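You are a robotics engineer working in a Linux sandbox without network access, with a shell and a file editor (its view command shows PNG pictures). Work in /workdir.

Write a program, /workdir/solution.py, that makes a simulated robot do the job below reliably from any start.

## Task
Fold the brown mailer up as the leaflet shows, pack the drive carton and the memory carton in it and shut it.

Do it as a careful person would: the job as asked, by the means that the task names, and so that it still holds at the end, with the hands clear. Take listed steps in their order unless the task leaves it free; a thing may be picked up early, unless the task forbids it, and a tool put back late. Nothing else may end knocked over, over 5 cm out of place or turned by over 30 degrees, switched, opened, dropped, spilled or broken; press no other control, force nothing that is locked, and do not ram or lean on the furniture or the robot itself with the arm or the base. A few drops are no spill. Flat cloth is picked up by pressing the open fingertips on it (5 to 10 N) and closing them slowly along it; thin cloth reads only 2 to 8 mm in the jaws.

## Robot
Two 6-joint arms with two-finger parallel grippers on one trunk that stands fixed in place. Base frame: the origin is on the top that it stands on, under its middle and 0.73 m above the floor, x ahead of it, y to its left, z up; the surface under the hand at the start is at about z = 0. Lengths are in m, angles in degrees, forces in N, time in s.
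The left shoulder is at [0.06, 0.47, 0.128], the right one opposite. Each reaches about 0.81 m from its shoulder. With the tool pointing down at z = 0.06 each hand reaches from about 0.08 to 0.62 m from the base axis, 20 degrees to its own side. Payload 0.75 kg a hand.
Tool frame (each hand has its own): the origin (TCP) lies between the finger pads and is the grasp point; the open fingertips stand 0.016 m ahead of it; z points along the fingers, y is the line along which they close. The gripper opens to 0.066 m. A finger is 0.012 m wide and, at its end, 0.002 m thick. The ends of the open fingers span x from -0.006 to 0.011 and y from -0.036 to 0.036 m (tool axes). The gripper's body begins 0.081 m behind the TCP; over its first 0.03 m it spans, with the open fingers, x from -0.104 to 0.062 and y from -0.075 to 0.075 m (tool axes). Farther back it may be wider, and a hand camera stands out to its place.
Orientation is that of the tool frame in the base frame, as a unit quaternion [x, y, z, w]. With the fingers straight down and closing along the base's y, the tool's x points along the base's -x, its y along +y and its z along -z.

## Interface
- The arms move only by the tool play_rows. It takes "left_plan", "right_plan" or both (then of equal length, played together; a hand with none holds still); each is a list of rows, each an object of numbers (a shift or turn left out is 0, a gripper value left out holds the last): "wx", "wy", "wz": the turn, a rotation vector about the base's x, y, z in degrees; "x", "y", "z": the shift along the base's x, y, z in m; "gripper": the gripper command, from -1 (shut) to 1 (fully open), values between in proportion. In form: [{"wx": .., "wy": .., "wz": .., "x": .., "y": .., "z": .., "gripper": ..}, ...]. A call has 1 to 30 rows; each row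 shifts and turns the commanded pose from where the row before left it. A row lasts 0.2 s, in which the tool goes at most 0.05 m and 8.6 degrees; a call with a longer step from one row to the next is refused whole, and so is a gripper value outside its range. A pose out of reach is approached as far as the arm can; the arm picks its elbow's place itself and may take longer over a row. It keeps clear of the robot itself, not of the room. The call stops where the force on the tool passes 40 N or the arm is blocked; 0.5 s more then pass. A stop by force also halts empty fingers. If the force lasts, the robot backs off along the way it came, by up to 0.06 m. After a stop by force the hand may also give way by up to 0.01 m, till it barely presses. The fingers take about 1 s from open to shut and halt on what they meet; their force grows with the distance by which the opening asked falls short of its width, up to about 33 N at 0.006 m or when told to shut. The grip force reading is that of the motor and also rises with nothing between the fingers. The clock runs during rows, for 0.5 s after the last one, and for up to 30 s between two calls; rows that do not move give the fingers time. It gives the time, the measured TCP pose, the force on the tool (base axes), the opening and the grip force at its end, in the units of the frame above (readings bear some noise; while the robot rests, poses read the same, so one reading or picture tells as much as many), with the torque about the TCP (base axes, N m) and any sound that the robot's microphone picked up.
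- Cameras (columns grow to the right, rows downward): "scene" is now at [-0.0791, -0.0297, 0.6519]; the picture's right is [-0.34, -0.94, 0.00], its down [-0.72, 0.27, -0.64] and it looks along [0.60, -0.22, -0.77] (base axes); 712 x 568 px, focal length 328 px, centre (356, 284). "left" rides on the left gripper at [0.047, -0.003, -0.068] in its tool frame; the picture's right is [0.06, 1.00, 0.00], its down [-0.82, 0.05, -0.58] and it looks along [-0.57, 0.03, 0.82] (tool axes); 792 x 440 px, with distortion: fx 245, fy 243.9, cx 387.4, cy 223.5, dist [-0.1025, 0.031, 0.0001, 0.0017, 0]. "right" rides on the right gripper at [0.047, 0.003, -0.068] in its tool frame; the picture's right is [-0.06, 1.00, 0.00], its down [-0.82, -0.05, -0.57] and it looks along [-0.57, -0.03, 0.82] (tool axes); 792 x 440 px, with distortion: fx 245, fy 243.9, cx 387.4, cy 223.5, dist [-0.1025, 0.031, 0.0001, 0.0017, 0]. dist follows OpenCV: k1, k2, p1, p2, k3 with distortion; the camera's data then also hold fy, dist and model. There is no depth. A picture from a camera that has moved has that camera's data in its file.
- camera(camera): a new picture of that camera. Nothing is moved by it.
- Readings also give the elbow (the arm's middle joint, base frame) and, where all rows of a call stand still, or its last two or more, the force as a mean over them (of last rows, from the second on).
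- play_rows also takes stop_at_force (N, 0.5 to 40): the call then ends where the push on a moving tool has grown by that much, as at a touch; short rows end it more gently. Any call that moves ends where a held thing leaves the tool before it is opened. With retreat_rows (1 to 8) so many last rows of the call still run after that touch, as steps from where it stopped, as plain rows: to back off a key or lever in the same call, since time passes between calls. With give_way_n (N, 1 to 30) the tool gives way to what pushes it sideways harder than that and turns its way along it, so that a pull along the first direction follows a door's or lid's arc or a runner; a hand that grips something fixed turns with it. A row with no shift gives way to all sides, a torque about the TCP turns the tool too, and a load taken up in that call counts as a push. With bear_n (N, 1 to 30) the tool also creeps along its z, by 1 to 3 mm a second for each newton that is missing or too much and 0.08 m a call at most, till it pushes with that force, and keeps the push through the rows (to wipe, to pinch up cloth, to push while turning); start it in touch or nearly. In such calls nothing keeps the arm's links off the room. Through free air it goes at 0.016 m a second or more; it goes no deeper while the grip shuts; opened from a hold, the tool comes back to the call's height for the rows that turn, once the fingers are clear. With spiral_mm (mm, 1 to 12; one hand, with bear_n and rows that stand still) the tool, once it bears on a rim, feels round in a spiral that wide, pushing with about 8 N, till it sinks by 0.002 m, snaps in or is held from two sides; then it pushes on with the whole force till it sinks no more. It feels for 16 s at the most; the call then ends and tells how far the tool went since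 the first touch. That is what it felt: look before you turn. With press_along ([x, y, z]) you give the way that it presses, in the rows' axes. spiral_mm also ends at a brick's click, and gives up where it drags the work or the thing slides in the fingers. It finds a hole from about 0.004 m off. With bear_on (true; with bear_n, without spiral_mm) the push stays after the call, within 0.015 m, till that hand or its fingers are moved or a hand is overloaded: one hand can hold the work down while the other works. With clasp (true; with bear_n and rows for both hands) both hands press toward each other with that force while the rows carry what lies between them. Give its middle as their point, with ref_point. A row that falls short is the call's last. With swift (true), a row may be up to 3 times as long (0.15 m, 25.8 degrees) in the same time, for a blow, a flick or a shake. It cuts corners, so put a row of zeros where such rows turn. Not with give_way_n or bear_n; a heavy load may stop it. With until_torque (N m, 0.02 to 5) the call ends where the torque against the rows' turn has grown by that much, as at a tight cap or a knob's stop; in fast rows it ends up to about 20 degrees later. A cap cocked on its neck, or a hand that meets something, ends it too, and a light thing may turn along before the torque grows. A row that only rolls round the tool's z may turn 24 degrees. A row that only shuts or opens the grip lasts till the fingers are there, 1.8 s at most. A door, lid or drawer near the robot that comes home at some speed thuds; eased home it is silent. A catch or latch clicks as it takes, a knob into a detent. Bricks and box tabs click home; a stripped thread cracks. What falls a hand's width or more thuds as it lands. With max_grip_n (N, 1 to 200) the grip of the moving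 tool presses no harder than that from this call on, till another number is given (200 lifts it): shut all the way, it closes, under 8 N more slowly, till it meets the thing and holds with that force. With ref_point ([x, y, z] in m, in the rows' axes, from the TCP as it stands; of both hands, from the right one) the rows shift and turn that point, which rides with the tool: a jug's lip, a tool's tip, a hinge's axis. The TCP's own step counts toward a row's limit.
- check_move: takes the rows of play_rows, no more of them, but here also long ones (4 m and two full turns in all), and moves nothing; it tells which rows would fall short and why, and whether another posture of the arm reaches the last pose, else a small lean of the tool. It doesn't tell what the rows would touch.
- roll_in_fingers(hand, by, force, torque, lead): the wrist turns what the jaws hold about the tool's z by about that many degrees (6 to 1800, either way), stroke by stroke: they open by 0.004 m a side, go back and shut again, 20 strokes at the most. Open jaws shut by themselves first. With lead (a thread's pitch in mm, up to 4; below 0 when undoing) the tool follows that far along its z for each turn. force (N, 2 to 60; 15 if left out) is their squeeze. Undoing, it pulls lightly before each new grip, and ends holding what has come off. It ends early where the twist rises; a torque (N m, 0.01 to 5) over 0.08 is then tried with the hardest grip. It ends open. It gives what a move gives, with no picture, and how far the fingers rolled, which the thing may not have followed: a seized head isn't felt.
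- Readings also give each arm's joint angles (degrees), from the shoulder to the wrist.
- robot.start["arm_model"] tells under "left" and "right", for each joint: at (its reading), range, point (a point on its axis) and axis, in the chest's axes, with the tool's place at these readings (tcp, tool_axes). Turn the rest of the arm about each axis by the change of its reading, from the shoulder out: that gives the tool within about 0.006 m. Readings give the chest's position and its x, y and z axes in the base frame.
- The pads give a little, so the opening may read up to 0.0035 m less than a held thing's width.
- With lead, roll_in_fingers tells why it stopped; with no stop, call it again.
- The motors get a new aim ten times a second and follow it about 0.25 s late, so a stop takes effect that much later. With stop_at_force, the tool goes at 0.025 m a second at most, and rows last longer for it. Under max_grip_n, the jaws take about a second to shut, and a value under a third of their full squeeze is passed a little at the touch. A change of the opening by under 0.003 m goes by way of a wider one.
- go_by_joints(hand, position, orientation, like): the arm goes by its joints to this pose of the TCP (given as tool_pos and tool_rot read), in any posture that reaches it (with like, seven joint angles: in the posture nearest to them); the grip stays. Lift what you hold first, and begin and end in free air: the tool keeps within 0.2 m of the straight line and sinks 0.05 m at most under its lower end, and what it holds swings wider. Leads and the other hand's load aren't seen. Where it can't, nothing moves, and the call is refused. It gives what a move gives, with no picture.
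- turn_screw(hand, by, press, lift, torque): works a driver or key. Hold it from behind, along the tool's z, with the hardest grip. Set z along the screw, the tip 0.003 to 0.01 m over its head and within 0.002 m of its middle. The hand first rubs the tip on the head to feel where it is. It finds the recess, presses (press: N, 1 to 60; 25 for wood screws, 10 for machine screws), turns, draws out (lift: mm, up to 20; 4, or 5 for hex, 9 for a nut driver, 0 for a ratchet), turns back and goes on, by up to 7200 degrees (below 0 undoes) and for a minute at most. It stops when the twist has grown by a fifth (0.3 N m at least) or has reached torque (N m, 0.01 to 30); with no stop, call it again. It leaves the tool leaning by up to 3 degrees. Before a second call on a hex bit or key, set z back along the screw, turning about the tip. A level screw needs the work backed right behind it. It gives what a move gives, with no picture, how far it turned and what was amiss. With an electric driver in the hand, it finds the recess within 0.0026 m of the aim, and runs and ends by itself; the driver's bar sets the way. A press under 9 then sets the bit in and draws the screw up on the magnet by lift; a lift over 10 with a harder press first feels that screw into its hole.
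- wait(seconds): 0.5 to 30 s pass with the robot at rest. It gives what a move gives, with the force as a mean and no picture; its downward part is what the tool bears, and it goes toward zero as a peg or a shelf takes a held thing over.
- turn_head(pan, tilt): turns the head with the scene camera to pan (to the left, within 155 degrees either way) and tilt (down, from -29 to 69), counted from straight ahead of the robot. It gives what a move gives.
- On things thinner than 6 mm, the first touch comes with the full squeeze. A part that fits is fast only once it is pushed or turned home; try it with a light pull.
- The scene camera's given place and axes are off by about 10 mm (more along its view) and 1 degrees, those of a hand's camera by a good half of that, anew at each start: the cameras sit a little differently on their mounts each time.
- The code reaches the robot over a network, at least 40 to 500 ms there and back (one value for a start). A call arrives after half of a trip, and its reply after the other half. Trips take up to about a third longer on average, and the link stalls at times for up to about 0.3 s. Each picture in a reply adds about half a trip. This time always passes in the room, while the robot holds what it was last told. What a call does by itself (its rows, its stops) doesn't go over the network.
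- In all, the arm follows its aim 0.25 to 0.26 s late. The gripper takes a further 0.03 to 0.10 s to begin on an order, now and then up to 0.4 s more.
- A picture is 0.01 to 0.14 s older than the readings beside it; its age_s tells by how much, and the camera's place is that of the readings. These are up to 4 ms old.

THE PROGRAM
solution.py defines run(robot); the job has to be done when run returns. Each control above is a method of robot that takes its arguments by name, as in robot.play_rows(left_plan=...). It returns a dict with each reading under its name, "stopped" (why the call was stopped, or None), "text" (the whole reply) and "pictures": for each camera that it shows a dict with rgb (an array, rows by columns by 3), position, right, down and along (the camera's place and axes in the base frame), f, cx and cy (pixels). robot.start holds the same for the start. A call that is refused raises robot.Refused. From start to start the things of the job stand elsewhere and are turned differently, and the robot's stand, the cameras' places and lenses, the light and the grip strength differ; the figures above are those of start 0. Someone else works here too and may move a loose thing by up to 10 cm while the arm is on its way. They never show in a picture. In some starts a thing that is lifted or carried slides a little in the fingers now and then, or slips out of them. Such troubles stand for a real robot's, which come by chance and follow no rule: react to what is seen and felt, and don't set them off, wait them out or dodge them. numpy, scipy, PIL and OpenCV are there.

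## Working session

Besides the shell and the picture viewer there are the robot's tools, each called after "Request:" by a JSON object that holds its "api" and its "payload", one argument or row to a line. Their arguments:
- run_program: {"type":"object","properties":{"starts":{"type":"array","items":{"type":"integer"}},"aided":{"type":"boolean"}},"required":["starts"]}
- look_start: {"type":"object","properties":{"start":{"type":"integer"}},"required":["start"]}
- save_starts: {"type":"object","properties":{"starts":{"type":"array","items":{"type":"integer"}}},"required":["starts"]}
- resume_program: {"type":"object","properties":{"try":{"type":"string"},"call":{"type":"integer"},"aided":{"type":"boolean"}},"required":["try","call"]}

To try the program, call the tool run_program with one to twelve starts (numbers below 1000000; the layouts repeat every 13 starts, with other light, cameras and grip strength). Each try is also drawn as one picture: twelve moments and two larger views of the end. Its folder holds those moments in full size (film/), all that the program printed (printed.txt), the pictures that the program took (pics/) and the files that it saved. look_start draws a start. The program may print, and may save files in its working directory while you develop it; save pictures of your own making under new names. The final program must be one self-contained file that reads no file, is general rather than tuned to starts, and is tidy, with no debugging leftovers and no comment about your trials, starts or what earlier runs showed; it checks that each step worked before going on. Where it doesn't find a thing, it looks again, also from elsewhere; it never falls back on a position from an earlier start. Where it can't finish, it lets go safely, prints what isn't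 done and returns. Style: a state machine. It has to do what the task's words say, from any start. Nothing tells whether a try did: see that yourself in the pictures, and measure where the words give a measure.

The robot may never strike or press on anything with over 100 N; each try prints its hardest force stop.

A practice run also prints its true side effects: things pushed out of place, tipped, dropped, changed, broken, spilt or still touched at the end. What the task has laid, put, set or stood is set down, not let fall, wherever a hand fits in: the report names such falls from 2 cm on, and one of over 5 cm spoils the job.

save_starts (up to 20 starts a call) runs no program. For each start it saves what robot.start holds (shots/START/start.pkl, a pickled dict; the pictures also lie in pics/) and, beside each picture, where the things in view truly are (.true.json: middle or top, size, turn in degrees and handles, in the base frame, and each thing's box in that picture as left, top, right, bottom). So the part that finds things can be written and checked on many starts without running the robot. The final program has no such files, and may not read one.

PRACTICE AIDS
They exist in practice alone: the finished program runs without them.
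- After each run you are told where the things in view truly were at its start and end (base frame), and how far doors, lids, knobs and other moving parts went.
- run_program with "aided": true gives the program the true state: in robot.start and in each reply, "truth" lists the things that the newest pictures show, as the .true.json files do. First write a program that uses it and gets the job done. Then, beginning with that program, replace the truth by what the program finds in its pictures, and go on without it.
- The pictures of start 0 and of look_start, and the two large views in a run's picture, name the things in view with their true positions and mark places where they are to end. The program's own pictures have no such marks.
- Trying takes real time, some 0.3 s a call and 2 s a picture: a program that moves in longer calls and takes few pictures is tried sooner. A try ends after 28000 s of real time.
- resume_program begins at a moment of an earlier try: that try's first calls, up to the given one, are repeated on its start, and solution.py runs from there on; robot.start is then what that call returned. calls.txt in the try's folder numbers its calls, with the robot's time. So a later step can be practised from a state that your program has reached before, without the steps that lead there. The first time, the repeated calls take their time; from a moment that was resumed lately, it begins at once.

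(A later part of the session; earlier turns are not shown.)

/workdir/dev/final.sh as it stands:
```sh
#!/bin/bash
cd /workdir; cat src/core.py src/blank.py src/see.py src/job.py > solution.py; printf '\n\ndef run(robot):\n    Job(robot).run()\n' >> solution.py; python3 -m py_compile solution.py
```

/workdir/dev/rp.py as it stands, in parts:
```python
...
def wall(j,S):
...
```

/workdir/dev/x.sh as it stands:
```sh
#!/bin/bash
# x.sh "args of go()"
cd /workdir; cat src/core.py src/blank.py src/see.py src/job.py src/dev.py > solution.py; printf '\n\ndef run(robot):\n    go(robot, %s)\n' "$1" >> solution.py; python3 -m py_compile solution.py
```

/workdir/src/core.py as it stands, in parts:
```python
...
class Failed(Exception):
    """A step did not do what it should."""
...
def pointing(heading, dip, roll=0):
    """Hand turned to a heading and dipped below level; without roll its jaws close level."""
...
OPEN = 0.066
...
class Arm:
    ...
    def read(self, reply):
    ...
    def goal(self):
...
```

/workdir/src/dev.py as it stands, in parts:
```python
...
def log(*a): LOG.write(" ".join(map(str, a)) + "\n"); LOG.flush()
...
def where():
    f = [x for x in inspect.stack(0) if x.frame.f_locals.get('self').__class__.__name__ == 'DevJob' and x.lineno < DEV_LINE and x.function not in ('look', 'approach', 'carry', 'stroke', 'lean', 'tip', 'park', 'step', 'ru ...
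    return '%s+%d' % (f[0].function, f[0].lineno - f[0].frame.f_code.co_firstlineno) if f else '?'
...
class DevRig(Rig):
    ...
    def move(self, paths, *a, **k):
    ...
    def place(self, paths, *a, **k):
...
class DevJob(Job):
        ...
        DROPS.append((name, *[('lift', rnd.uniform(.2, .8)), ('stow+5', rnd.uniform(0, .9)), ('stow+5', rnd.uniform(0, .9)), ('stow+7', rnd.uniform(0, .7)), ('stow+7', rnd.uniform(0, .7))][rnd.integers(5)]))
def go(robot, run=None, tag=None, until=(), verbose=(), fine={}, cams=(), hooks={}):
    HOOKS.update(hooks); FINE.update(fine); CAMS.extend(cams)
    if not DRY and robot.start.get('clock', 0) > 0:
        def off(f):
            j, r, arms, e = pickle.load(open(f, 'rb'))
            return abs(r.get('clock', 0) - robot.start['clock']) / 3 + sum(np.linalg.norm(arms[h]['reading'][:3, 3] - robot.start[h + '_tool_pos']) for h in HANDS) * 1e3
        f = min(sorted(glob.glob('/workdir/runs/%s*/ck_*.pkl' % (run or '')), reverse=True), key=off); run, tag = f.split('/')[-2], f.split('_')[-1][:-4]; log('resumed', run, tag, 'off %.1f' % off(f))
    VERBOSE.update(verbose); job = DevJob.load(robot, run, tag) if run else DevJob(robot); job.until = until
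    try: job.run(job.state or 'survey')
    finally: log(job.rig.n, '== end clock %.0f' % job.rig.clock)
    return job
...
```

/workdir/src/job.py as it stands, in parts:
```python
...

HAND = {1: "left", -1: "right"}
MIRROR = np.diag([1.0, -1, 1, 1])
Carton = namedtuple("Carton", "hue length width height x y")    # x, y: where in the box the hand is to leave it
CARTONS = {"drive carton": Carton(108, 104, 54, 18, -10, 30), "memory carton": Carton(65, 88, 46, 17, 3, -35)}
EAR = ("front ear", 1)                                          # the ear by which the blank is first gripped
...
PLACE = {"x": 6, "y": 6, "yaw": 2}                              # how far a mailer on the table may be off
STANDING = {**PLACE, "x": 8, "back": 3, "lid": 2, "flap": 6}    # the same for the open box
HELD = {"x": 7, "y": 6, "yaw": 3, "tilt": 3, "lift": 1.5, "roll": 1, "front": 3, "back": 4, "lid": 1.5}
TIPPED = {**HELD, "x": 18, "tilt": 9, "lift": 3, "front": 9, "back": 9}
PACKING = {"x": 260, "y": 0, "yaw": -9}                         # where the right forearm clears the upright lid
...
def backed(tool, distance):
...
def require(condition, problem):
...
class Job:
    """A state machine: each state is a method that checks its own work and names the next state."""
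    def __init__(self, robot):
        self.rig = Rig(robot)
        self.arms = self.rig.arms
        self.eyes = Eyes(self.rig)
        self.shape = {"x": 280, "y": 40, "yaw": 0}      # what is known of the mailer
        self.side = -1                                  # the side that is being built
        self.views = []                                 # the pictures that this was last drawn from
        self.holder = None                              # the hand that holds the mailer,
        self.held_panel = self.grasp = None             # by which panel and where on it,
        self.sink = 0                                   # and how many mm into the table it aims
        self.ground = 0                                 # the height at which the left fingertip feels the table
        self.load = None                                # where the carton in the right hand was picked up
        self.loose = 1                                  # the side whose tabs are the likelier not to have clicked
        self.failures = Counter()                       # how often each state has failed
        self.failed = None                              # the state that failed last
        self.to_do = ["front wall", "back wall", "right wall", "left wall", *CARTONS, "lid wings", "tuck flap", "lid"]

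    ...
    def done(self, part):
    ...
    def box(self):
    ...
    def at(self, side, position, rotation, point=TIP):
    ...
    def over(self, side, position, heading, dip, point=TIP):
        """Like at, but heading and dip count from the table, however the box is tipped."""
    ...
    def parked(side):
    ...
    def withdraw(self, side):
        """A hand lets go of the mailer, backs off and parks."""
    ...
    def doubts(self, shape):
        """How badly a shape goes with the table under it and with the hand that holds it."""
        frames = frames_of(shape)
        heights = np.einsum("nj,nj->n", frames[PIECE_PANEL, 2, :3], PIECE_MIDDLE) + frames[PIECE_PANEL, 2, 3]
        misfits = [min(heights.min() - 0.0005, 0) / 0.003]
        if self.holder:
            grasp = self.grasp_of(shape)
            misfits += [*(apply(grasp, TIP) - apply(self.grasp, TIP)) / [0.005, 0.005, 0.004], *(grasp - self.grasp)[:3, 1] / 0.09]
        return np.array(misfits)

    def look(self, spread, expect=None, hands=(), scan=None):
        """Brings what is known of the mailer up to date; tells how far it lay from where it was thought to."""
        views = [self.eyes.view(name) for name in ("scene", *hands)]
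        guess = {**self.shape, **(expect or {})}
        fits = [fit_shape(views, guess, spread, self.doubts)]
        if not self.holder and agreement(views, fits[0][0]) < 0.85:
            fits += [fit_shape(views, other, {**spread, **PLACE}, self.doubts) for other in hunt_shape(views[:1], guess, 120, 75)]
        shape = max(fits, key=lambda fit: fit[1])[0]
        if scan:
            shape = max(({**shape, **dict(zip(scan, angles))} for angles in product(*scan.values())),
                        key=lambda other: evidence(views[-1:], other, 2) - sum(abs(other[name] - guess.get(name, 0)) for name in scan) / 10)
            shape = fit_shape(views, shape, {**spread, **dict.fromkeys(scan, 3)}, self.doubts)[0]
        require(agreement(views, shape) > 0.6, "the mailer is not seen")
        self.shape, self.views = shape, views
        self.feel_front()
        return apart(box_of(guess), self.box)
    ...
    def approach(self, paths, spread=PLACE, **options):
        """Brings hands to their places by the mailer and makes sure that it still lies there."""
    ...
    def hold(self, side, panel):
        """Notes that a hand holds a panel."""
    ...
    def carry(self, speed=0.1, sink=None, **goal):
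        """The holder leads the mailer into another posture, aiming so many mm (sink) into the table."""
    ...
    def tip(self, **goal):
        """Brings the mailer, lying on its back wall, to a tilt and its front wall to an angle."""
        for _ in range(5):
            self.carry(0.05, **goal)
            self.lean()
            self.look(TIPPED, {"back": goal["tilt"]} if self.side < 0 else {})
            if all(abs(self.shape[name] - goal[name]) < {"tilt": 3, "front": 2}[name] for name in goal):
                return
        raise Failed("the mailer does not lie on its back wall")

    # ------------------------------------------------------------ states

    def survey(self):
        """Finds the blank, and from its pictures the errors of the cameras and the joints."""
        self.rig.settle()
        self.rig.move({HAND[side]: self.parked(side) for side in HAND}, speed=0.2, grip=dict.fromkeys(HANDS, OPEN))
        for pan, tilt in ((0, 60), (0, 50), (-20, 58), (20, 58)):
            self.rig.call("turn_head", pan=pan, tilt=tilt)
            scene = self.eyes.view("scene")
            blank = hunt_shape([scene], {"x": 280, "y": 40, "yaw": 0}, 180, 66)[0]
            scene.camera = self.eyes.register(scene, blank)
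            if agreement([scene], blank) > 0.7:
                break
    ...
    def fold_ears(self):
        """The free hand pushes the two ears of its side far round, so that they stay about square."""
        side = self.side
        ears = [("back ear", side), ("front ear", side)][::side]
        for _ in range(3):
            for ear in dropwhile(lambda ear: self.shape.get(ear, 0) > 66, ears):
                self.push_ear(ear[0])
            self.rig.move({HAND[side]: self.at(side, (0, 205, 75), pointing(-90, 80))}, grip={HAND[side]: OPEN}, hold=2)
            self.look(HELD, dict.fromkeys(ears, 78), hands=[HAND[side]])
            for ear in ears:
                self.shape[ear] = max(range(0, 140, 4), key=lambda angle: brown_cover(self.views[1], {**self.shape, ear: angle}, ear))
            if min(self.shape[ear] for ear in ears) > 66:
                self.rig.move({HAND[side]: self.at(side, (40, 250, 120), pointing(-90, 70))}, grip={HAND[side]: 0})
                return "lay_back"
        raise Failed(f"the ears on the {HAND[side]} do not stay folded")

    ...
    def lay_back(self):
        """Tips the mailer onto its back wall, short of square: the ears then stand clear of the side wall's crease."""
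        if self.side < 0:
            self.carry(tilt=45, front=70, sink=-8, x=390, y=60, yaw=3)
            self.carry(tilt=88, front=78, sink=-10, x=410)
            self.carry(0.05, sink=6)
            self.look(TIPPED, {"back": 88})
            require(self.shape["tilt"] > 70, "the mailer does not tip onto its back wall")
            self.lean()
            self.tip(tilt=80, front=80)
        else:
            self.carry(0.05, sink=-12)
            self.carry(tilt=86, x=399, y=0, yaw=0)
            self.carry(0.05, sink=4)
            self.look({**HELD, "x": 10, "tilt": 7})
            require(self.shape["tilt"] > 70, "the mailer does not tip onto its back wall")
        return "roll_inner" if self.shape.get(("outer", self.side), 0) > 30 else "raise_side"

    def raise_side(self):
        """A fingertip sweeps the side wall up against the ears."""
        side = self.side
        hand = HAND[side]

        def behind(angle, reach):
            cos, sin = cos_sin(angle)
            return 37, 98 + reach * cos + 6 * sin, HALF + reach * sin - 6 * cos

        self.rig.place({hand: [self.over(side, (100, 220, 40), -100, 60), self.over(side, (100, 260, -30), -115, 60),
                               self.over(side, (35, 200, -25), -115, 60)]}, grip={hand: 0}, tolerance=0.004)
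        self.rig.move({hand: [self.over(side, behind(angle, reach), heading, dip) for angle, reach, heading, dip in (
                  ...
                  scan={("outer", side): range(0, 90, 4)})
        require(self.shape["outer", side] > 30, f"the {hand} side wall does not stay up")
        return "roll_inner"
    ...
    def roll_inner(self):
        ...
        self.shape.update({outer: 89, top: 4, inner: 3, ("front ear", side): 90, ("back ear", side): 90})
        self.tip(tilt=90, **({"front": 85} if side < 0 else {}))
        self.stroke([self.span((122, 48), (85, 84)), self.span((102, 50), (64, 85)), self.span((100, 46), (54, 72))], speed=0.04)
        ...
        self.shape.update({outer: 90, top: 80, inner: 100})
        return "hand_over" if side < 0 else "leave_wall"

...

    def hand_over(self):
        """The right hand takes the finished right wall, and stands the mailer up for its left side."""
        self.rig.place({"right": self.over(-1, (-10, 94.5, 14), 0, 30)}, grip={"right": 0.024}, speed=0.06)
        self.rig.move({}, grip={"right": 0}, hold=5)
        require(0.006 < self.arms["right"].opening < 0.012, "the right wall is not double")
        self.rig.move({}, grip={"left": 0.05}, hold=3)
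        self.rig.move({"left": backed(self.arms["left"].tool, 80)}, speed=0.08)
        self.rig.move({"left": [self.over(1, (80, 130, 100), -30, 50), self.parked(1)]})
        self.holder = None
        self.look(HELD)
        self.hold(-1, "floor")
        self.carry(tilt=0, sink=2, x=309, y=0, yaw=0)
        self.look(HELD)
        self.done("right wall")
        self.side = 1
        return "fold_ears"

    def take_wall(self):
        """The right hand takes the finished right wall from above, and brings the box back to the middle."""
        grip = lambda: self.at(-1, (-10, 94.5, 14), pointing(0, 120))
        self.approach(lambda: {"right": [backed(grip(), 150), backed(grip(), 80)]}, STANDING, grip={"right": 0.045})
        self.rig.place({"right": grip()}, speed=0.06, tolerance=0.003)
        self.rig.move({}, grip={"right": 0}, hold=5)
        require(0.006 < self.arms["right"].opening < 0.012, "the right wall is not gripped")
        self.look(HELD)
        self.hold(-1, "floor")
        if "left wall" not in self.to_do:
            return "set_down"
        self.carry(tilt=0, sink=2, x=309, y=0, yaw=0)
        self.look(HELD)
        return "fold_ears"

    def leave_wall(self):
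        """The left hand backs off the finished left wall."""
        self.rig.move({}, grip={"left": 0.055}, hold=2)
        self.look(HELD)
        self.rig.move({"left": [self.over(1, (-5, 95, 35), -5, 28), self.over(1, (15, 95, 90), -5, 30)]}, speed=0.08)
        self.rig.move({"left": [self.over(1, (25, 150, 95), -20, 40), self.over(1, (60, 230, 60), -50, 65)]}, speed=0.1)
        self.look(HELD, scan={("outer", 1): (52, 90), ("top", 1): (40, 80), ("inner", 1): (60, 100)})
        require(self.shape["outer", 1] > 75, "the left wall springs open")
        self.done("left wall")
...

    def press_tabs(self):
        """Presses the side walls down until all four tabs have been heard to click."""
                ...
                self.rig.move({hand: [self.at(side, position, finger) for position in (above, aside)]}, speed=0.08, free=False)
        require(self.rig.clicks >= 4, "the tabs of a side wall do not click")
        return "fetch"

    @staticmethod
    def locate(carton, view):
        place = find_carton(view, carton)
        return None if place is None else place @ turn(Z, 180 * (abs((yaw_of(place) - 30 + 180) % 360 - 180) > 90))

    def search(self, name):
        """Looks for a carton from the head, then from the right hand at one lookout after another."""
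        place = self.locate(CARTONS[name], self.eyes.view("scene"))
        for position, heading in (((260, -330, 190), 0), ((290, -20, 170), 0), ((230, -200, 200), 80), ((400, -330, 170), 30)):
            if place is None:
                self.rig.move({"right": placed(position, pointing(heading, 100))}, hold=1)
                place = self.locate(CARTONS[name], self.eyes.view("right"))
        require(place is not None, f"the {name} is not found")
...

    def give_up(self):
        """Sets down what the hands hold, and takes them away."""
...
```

```bash
cd /workdir && cp src/job.py dev/job_103.py && python3 - <<'EOF'
s=open('src/job.py').read()
def rep(a,b):
    global s
    assert s.count(a)==1,(s.count(a),a)
    s=s.replace(a,b)
rep('''            self.look(TIPPED, {"back": goal["tilt"]} if self.side < 0 else {})
''','''            self.look(TIPPED, {"back": goal["tilt"]} if self.held_panel == "front" else {})
''')
rep('''        raise Failed("the mailer does not lie on its back wall")
''','''        raise Failed("the mailer does not lie on its back wall")

    def is_raised(self):
        return self.shape.get(("outer", self.side), 0) > 30

    def stays_rolled(self, side, spread, hands=()):
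        """Looks whether a side wall that no hand holds is still double, or has sprung open."""
        self.look(spread, hands=hands, scan={("outer", side): (52, 90), ("top", side): (40, 80), ("inner", side): (60, 100)})
        return self.shape["outer", side] > 75

    def watch_side(self, side):
        """Brings a hand to where its camera sees that side of the box."""
        self.rig.move({HAND[side]: self.at(side, (0, 205, 75), pointing(-90, 80))}, grip={HAND[side]: OPEN}, hold=2)
''')
rep('''            self.rig.move({HAND[side]: self.at(side, (0, 205, 75), pointing(-90, 80))}, grip={HAND[side]: OPEN}, hold=2)
            self.look(HELD, dict''','''            self.watch_side(side)
            self.look(HELD, dict''')
rep('''        if self.side < 0:
            self.carry(tilt=45''','''        if self.held_panel == "front":
            self.carry(tilt=45''')
rep('''        return "roll_inner" if self.shape.get(("outer", self.side), 0) > 30 else "raise_side"''','''        return "roll_inner" if self.is_raised() else "raise_side"''')
rep('''        require(self.shape["outer", side] > 30, f"the {hand} side wall does not stay up")''','''        require(self.is_raised(), f"the {hand} side wall does not stay up")''')
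rep('''**({"front": 85} if side < 0 else {}))''','''**({"front": 85} if self.held_panel == "front" else {}))''')
rep('''        return "hand_over" if side < 0 else "leave_wall"''','''        return "hand_over" if self.held_panel == "front" else "leave_wall"''')
a=s.index('    def hand_over(self):'); b=s.index('    def press_tabs(self):')
s=s[:a]+'''    def hand_over(self):
        """The right hand takes the finished right wall, and the left one lets go of the front wall."""
        self.rig.place({"right": self.over(-1, (-10, 94.5, 14), 0, 30)}, grip={"right": 0.024}, speed=0.06)
        self.rig.move({}, grip={"right": 0}, hold=5)
        require(0.006 < self.arms["right"].opening < 0.012, "the right wall is not double")
        self.rig.move({}, grip={"left": 0.05}, hold=3)
        self.holder, self.side = None, 1
        self.done("right wall")
        self.rig.move({"left": backed(self.arms["left"].tool, 80)}, speed=0.08)
        self.rig.move({"left": [self.over(1, (80, 130, 100), -30, 50), self.parked(1)]})
        return "stand_box"

    def take_wall(self):
        """A hand takes its finished side wall from above."""
        side, hand = -self.side, HAND[-self.side]
        grip = lambda: self.at(side, (-10, 94.5, 14), pointing(0, 120))
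        self.approach(lambda: {hand: [backed(grip(), 150), backed(grip(), 80)]}, STANDING, grip={hand: 0.045})
        self.rig.place({hand: grip()}, speed=0.06, tolerance=0.003)
        self.rig.move({}, grip={hand: 0}, hold=5)
        require(0.006 < self.arms[hand].opening < 0.012, f"the {hand} wall is not gripped")
        return "stand_box"

    def stand_box(self):
        """The hand that has gripped a finished wall stands the box in the middle, for the work on its other side."""
        self.look(HELD)
        self.hold(-self.side, "floor")
        if WALL[self.side] not in self.to_do:
            return "set_down"
        self.carry(tilt=0, sink=2, x=309, y=0, yaw=0)
        self.look(HELD)
        return "lay_back" if self.is_raised() else "fold_ears"

    def leave_wall(self):
        """The working hand backs off the wall that it has finished."""
        side, hand = self.side, HAND[self.side]
        self.rig.move({}, grip={hand: 0.055}, hold=2)
        self.look(HELD)
        self.rig.move({hand: [self.over(side, (-5, 95, 35), -5, 28), self.over(side, (15, 95, 90), -5, 30)]}, speed=0.08)
        self.rig.move({hand: [self.over(side, (25, 150, 95), -20, 40), self.over(side, (60, 230, 60), -50, 65)]}, speed=0.1)
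        require(self.stays_rolled(side, HELD), f"the {hand} wall springs open")
        self.done(WALL[side])
        return "set_down"

    def set_down(self):
        """Stands the folded box on the table and lets go of it."""
        hand = self.holder
        self.carry(tilt=0, sink=3, **PACKING)
        self.rig.move({}, grip={hand: 0.055}, hold=3)
        self.holder = None
        self.rig.move({hand: backed(self.arms[hand].tool, 80)}, speed=0.08)
        self.rig.move({hand: self.at(-self.side, (60, 200, 150), pointing(-60, 75))})
        self.look({**STANDING, "y": 8, "yaw": 3}, {"lift": 0, "roll": 0, "tilt": 0, "back": 86, "front": 84, "lid": 0})
        return "press_tabs"

'''+s[b:]
rep('''        require(self.rig.clicks >= 4, "the tabs of a side wall do not click")
        return "fetch"
''','''        require(self.rig.clicks >= 4, "the tabs of a side wall do not click")
        return "fetch"

    def check_walls(self):
        """Each hand looks at its side wall; one that has sprung open is rolled in again."""
        for side in (self.loose, -self.loose):
            self.watch_side(side)
            rolled = self.stays_rolled(side, STANDING, [HAND[side]])
            self.withdraw(side)
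            if not rolled:
                self.side = side
                self.to_do.insert(0, WALL[side])
                return "take_wall"
        return "press_tabs"
''')
rep('''HAND = {1: "left", -1: "right"}
''','''HAND = {1: "left", -1: "right"}
WALL = {1: "left wall", -1: "right wall"}
''')
rep('''        self.done("right wall")
''','''        self.done(WALL[-1])
''')
rep('''"back wall", "right wall", "left wall", *CARTONS''','''"back wall", WALL[-1], WALL[1], *CARTONS''')
a=s.index('''        if self.holder:
            if self.failed in ("roll_inner"'''); b=s.index('    def give_up(self):')
s=s[:a]+'''        if self.holder:
            if self.failed in ("roll_inner", "hand_over", "leave_wall"):
                self.shape.update({("outer", self.side): 52, ("top", self.side): 40, ("inner", self.side): 50})
            self.look(TIPPED)
            if self.failed == "set_down":
                return "set_down"
            if self.failed in ("lay_back", "raise_side") or self.is_raised():
                return "lay_back"
            self.carry(tilt=0, front=90, sink=0, x=299, y=60 * (self.side < 0), yaw=0)
            self.look({**HELD, "back": 6})
            return "fold_ears" if self.shape.get("back", 0) > 30 else "raise_back"
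        if all(wall in self.to_do for wall in WALL.values()):
            self.look({**PLACE, "front": 6, EAR: 6}, {"tilt": 0, "lift": 0, "roll": 0}, scan={"front": range(0, 70, 4), EAR: range(0, 60, 4)})
            return "align"
        self.look({**STANDING, "lid": 5})
        if WALL[self.side] in self.to_do:
            return "take_wall"
        return "check_walls" if self.failed == "press_tabs" else "press_tabs"

'''+s[b:]
open('src/job.py','w').write(s)
EOF
diff dev/job_103.py src/job.py | grep -c '^[<>]'; cat dev/dry.py | head -60
```

```text
108
#!/usr/bin/env python3
"""dry run of solution.py on a perfect robot: reach, wrist singularity, hand clearance"""
import sys,os,pickle,glob,numpy as np
from scipy.spatial.transform import Rotation as Rot
os.makedirs('/tmp/dry',exist_ok=True); os.chdir('/tmp/dry'); sys.path.insert(0,'/workdir')
import solution as S
def hull(op):
    h=op/2
    parts=[]
    for s in (-1,1):
        parts.append(np.array([(x,s*y,z) for z,xs,ys in ((.016,(-.003,.009),(h,h+.002)),(-.06,(-.028,.028),(h,h+.034))) for x in xs for y in ys]))
    box=lambda xs,ys,zs: np.array([(x,y,z) for x in xs for y in ys for z in zs])
    parts+=[box((-.02,.02),(-.075,.075),(-.072,-.108)),np.array([(x,y,z) for z,xs in ((-.08,(-.104,-.07)),(-.135,(-.135,-.07))) for x in xs for y in (-.023,.023)]),box((.03,.062),(-.012,.012),(-.06,-.09)),box((-.035,.035),(-.035,.035),(-.108,-.26))]
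    return parts
def cloud(op):
    u=np.linspace(0,1,5); W=np.array([[a*b*c for a in (1-i,i) for b in (1-j,j) for c in (1-k,k)] for i in u for j in u for k in u])
    return np.concatenate([W@p for p in hull(op)])
from scipy.spatial import cKDTree
PN=['f-','f+','rail','d405','cam','wrist']
import cv2
G=[(i,(x/1e3,y/1e3,.0015)) for i,p in enumerate(S.PANELS.values()) for x in range(-294,123,5) for y in range(-230,231,5) if cv2.pointPolygonTest(np.float32(p[3]),(x,y),False)>=0]
GP=np.array([g[0] for g in G]); GX=np.array([g[1] for g in G])
class Dry:
    Refused=RuntimeError
    def __init__(s): s.start=pickle.load(open('/workdir/shots/8/start.pkl','rb')); s.rig=None
    def __getattr__(s,n): return lambda **a: dict(text='',stopped=None,pictures={a.get('camera'):None})
def call(self,name,**a):
    self.n+=1
    if name=='play_rows':
        rows={h:a.get(h+'_plan') for h in S.HANDS}; n=max(len(r or []) for r in rows.values()); pitch={}; extra=set(); Fr=S.frames_of(self.job.shape); tree=cKDTree(np.einsum('nij,nj->ni',Fr[GP,:3,:3],GX)+Fr[GP,:3,3]); gap=1; low={}; elb={}
        for h in S.HANDS:
            arm=self.arms[h]
            if not hasattr(arm,'sim'): arm.sim=arm.reading.copy()
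        for i in range(n):
            C={}
            for h in S.HANDS:
                arm=self.arms[h]
                if rows[h]:
                    r=rows[h][i]; g=lambda *k: np.array([r.get(x,0.) for x in k])
                    arm.sim=S.pose(arm.sim[:3,3]+g('x','y','z'),S.spin(np.radians(g('wx','wy','wz')))@arm.sim[:3,:3])
                    if 'gripper' in r: arm.opening=(r['gripper']+1)/2*.066
                    arm.read_joints=arm.solve(arm.sim,arm.read_joints); arm.reading=arm.chain(arm.read_joints)[0]
                    pitch[h]=min(pitch.get(h,999),abs(np.degrees(arm.read_joints[4])))
                q=arm.read_joints; ey=abs(S.apply(S.turn(arm.axes[0],np.degrees(q[0]-arm.zero[0]),arm.points[0])@S.turn(arm.axes[1],np.degrees(q[1]-arm.zero[1]),arm.points[1]),arm.points[2])[1])*1e3
                if rows[h]: elb[h]=max(elb.get(h,0),ey)
                C[h]=S.apply(arm.tool,cloud(arm.opening)); low[h]=min(low.get(h,1),C[h][250:,2].min())
            if self.job.holder: self.arms[self.job.holder].force=np.array([0,0,1.2*self.job.sink])
            for h in S.HANDS:
                if rows[h]:
                    dp=(np.hypot(C[h][:,0],C[h][:,1])-.03).min()
                    if dp<.025: extra.add('%s post %.0f'%(h,dp*1e3))
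                    if self.job.state in ('fold_ears','raise_side','roll_inner','press_tabs','fetch','stow','fold_wings','turn_box','grip_flap','tuck_flap','press_lid','grip_front') and h!=self.job.holder or S.where().startswith('park'):
                        d,j=tree.query(C[h][250:]); k=d.argmin()
                        if d[k]<.007: extra.add('%s.%s/%s'%(h[0],PN[2+k//125],S.short(list(S.PANELS)[GP[j[k]]])))
            d,j=cKDTree(C['left']).query(C['right']); k=d.argmin()
            if d[k]<gap: gap=d[k]; who='L.%s/R.%s row %d/%d'%(PN[j[k]//125],PN[k//125],i,n)
        w=sorted(extra)
        for h in pitch:
            arm=self.arms[h]; q=np.degrees(arm.read_joints); m=np.minimum(q-np.degrees(arm.range[:,0]),np.degrees(arm.range[:,1])-q)
            if elb[h]>497: w.append('%s elbow %.0f'%(h,elb[h]))
```

```bash
cd /workdir && python3 - <<'EOF'
s=open('src/dev.py').read()
s=s.replace('''def go(robot,''','''def spring(job):
    """test hook: one wall is left unseated, and the check at leave_wall is skipped"""
    if not hasattr(job, 'victim'): job.victim = -1 if int(job.rig.robot.start['pictures']['scene']['rgb'].sum()) % 10 < 7 else 1; log('victim', job.victim)
    DevJob.seat_tabs = Job.seat_tabs; DevJob.stays_rolled = Job.stays_rolled
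    if job.side == job.victim:
        job.victim = 0; DevJob.seat_tabs = lambda self: log('seat skipped')
        if job.side > 0:
            def once(self, *a): DevJob.stays_rolled = Job.stays_rolled; return True
            DevJob.stays_rolled = once
def go(robot,''')
s=s.replace("'park', 'step', 'run')]","'park', 'step', 'run', 'stays_rolled', 'watch_side')]")
open('src/dev.py','w').write(s)
EOF
sed -n 60,100p dev/dry.py; dev/x.sh ""; GAP=.015 python3 dev/dry.py 2>&1 | tail -40 | cut -c1-150
```

```text
            if elb[h]>497: w.append('%s elbow %.0f'%(h,elb[h]))
            if pitch[h]<14: w.append('%s pitch %.0f'%(h,pitch[h]))
            if m.min()<5 or q[2]>165: w.append('%s limit %s'%(h,q.round()))
            if low[h]<.012: w.append('%s body low %.0f'%(h,low[h]*1e3))
        if gap<float(os.environ.get('GAP',.02)): w.append('gap %.0f %s'%(gap*1e3,who))
        if w: S.log(self.n,'WARN',S.where(),*w)
    return dict(text='',stopped=None,pictures={a.get('camera'):None})
S.DevRig.call=call; S.Arm.FRICTION=S.Arm.FRICTION*0; S.require=lambda c,p:None
LAY=dict(x=331,y=2,yaw=-7.7) if len(sys.argv)<3 else dict(zip(('x','y','yaw'),map(float,sys.argv[2:5])))
S.Eyes.view=lambda s,n: type('V',(),{})(); S.Eyes.register=lambda *a:0; S.Eyes.calibrate=lambda s,v,b:dict(LAY); S.hunt_shape=lambda *a:[dict(LAY)]; S.agreement=lambda *a:1
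S.find_carton=lambda v,c,*a: S.on_table(*{'d':(.315,-.391),'m':(.216,-.375)}['dm'[c.hue<100]],81); S.Job.in_box=lambda s,c,p: s.state=='stow'; S.Job.is_loaded=lambda s: s.load is not None
S.brown_cover=lambda v,s,e:-abs(s[e]-80); S.DevJob.save=lambda s:None
_l=S.DevJob.load.__func__
def load(cls,*a):
    g=_l(cls,*a)
    for arm in g.arms.values(): arm.command=arm.reading; arm.lag=arm.lag*0; arm.aim=arm.joints
    return g
S.DevJob.load=classmethod(load)
S.run(Dry()); print(open('log.txt').read() if sys.argv[1:2]==['v'] else ''.join(l for l in open('log.txt') if 'WARN' in l or 'PRINT' in l) or 'ok')
The mailer is folded, packed and shut.
3 WARN survey+3 right elbow 497
5 WARN survey+17 left elbow 501 right elbow 501
11 WARN survey+19 left elbow 501 right elbow 501
37 WARN grip_front+8 l.cam/l.fe
38 WARN grip_front+9 l.cam/l.fe
39 WARN grip_front+11 l.cam/l.fe
42 WARN raise_back+7 right body low 10
76 WARN seat_tabs+6 gap 3 L.d405/R.wrist row 7/11
77 WARN seat_tabs+8 gap 8 L.d405/R.wrist row 0/8
82 WARN hand_over+9 left elbow 523
85 WARN push_ear+15 l.rail/l.fe
108 WARN seat_tabs+6 gap 10 L.rail/R.rail row 7/10
112 WARN leave_wall+6 left elbow 502
140 WARN stow+11 r.cam/Lid
141 WARN stow+12 r.cam/Lid
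142 WARN stow+14 r.cam/Lid
145 WARN fetch+11 right elbow 526
146 WARN fetch+11 right elbow 522
147 WARN fetch+21 right elbow 504
150 WARN fetch+29 right elbow 524
151 WARN stow+5 right elbow 518
160 WARN fold_wings+6 left elbow 498 right elbow 503
163 WARN fold_wings+12 gap 8 L.d405/R.d405 row 6/25
164 WARN fold_wings+14 gap 14 L.rail/R.rail row 5/15
177 WARN tuck_flap+7 right post 17 right post 18 right post 23
178 WARN tuck_flap+7 right post 13 right post 16 right post 17 right post 18 right post 23
182 WARN tuck_flap+18 r.rail/Flap r.rail/Lid
183 WARN tuck_flap+19 r.rail/Flap
185 WARN tuck_flap+21 r.rail/Flap
PRINT The mailer is folded, packed and shut.
```

```bash
cd /workdir && dev/x.sh "hooks={'roll_inner': spring}, until=('fetch',)"
```

```text
(no output)
```

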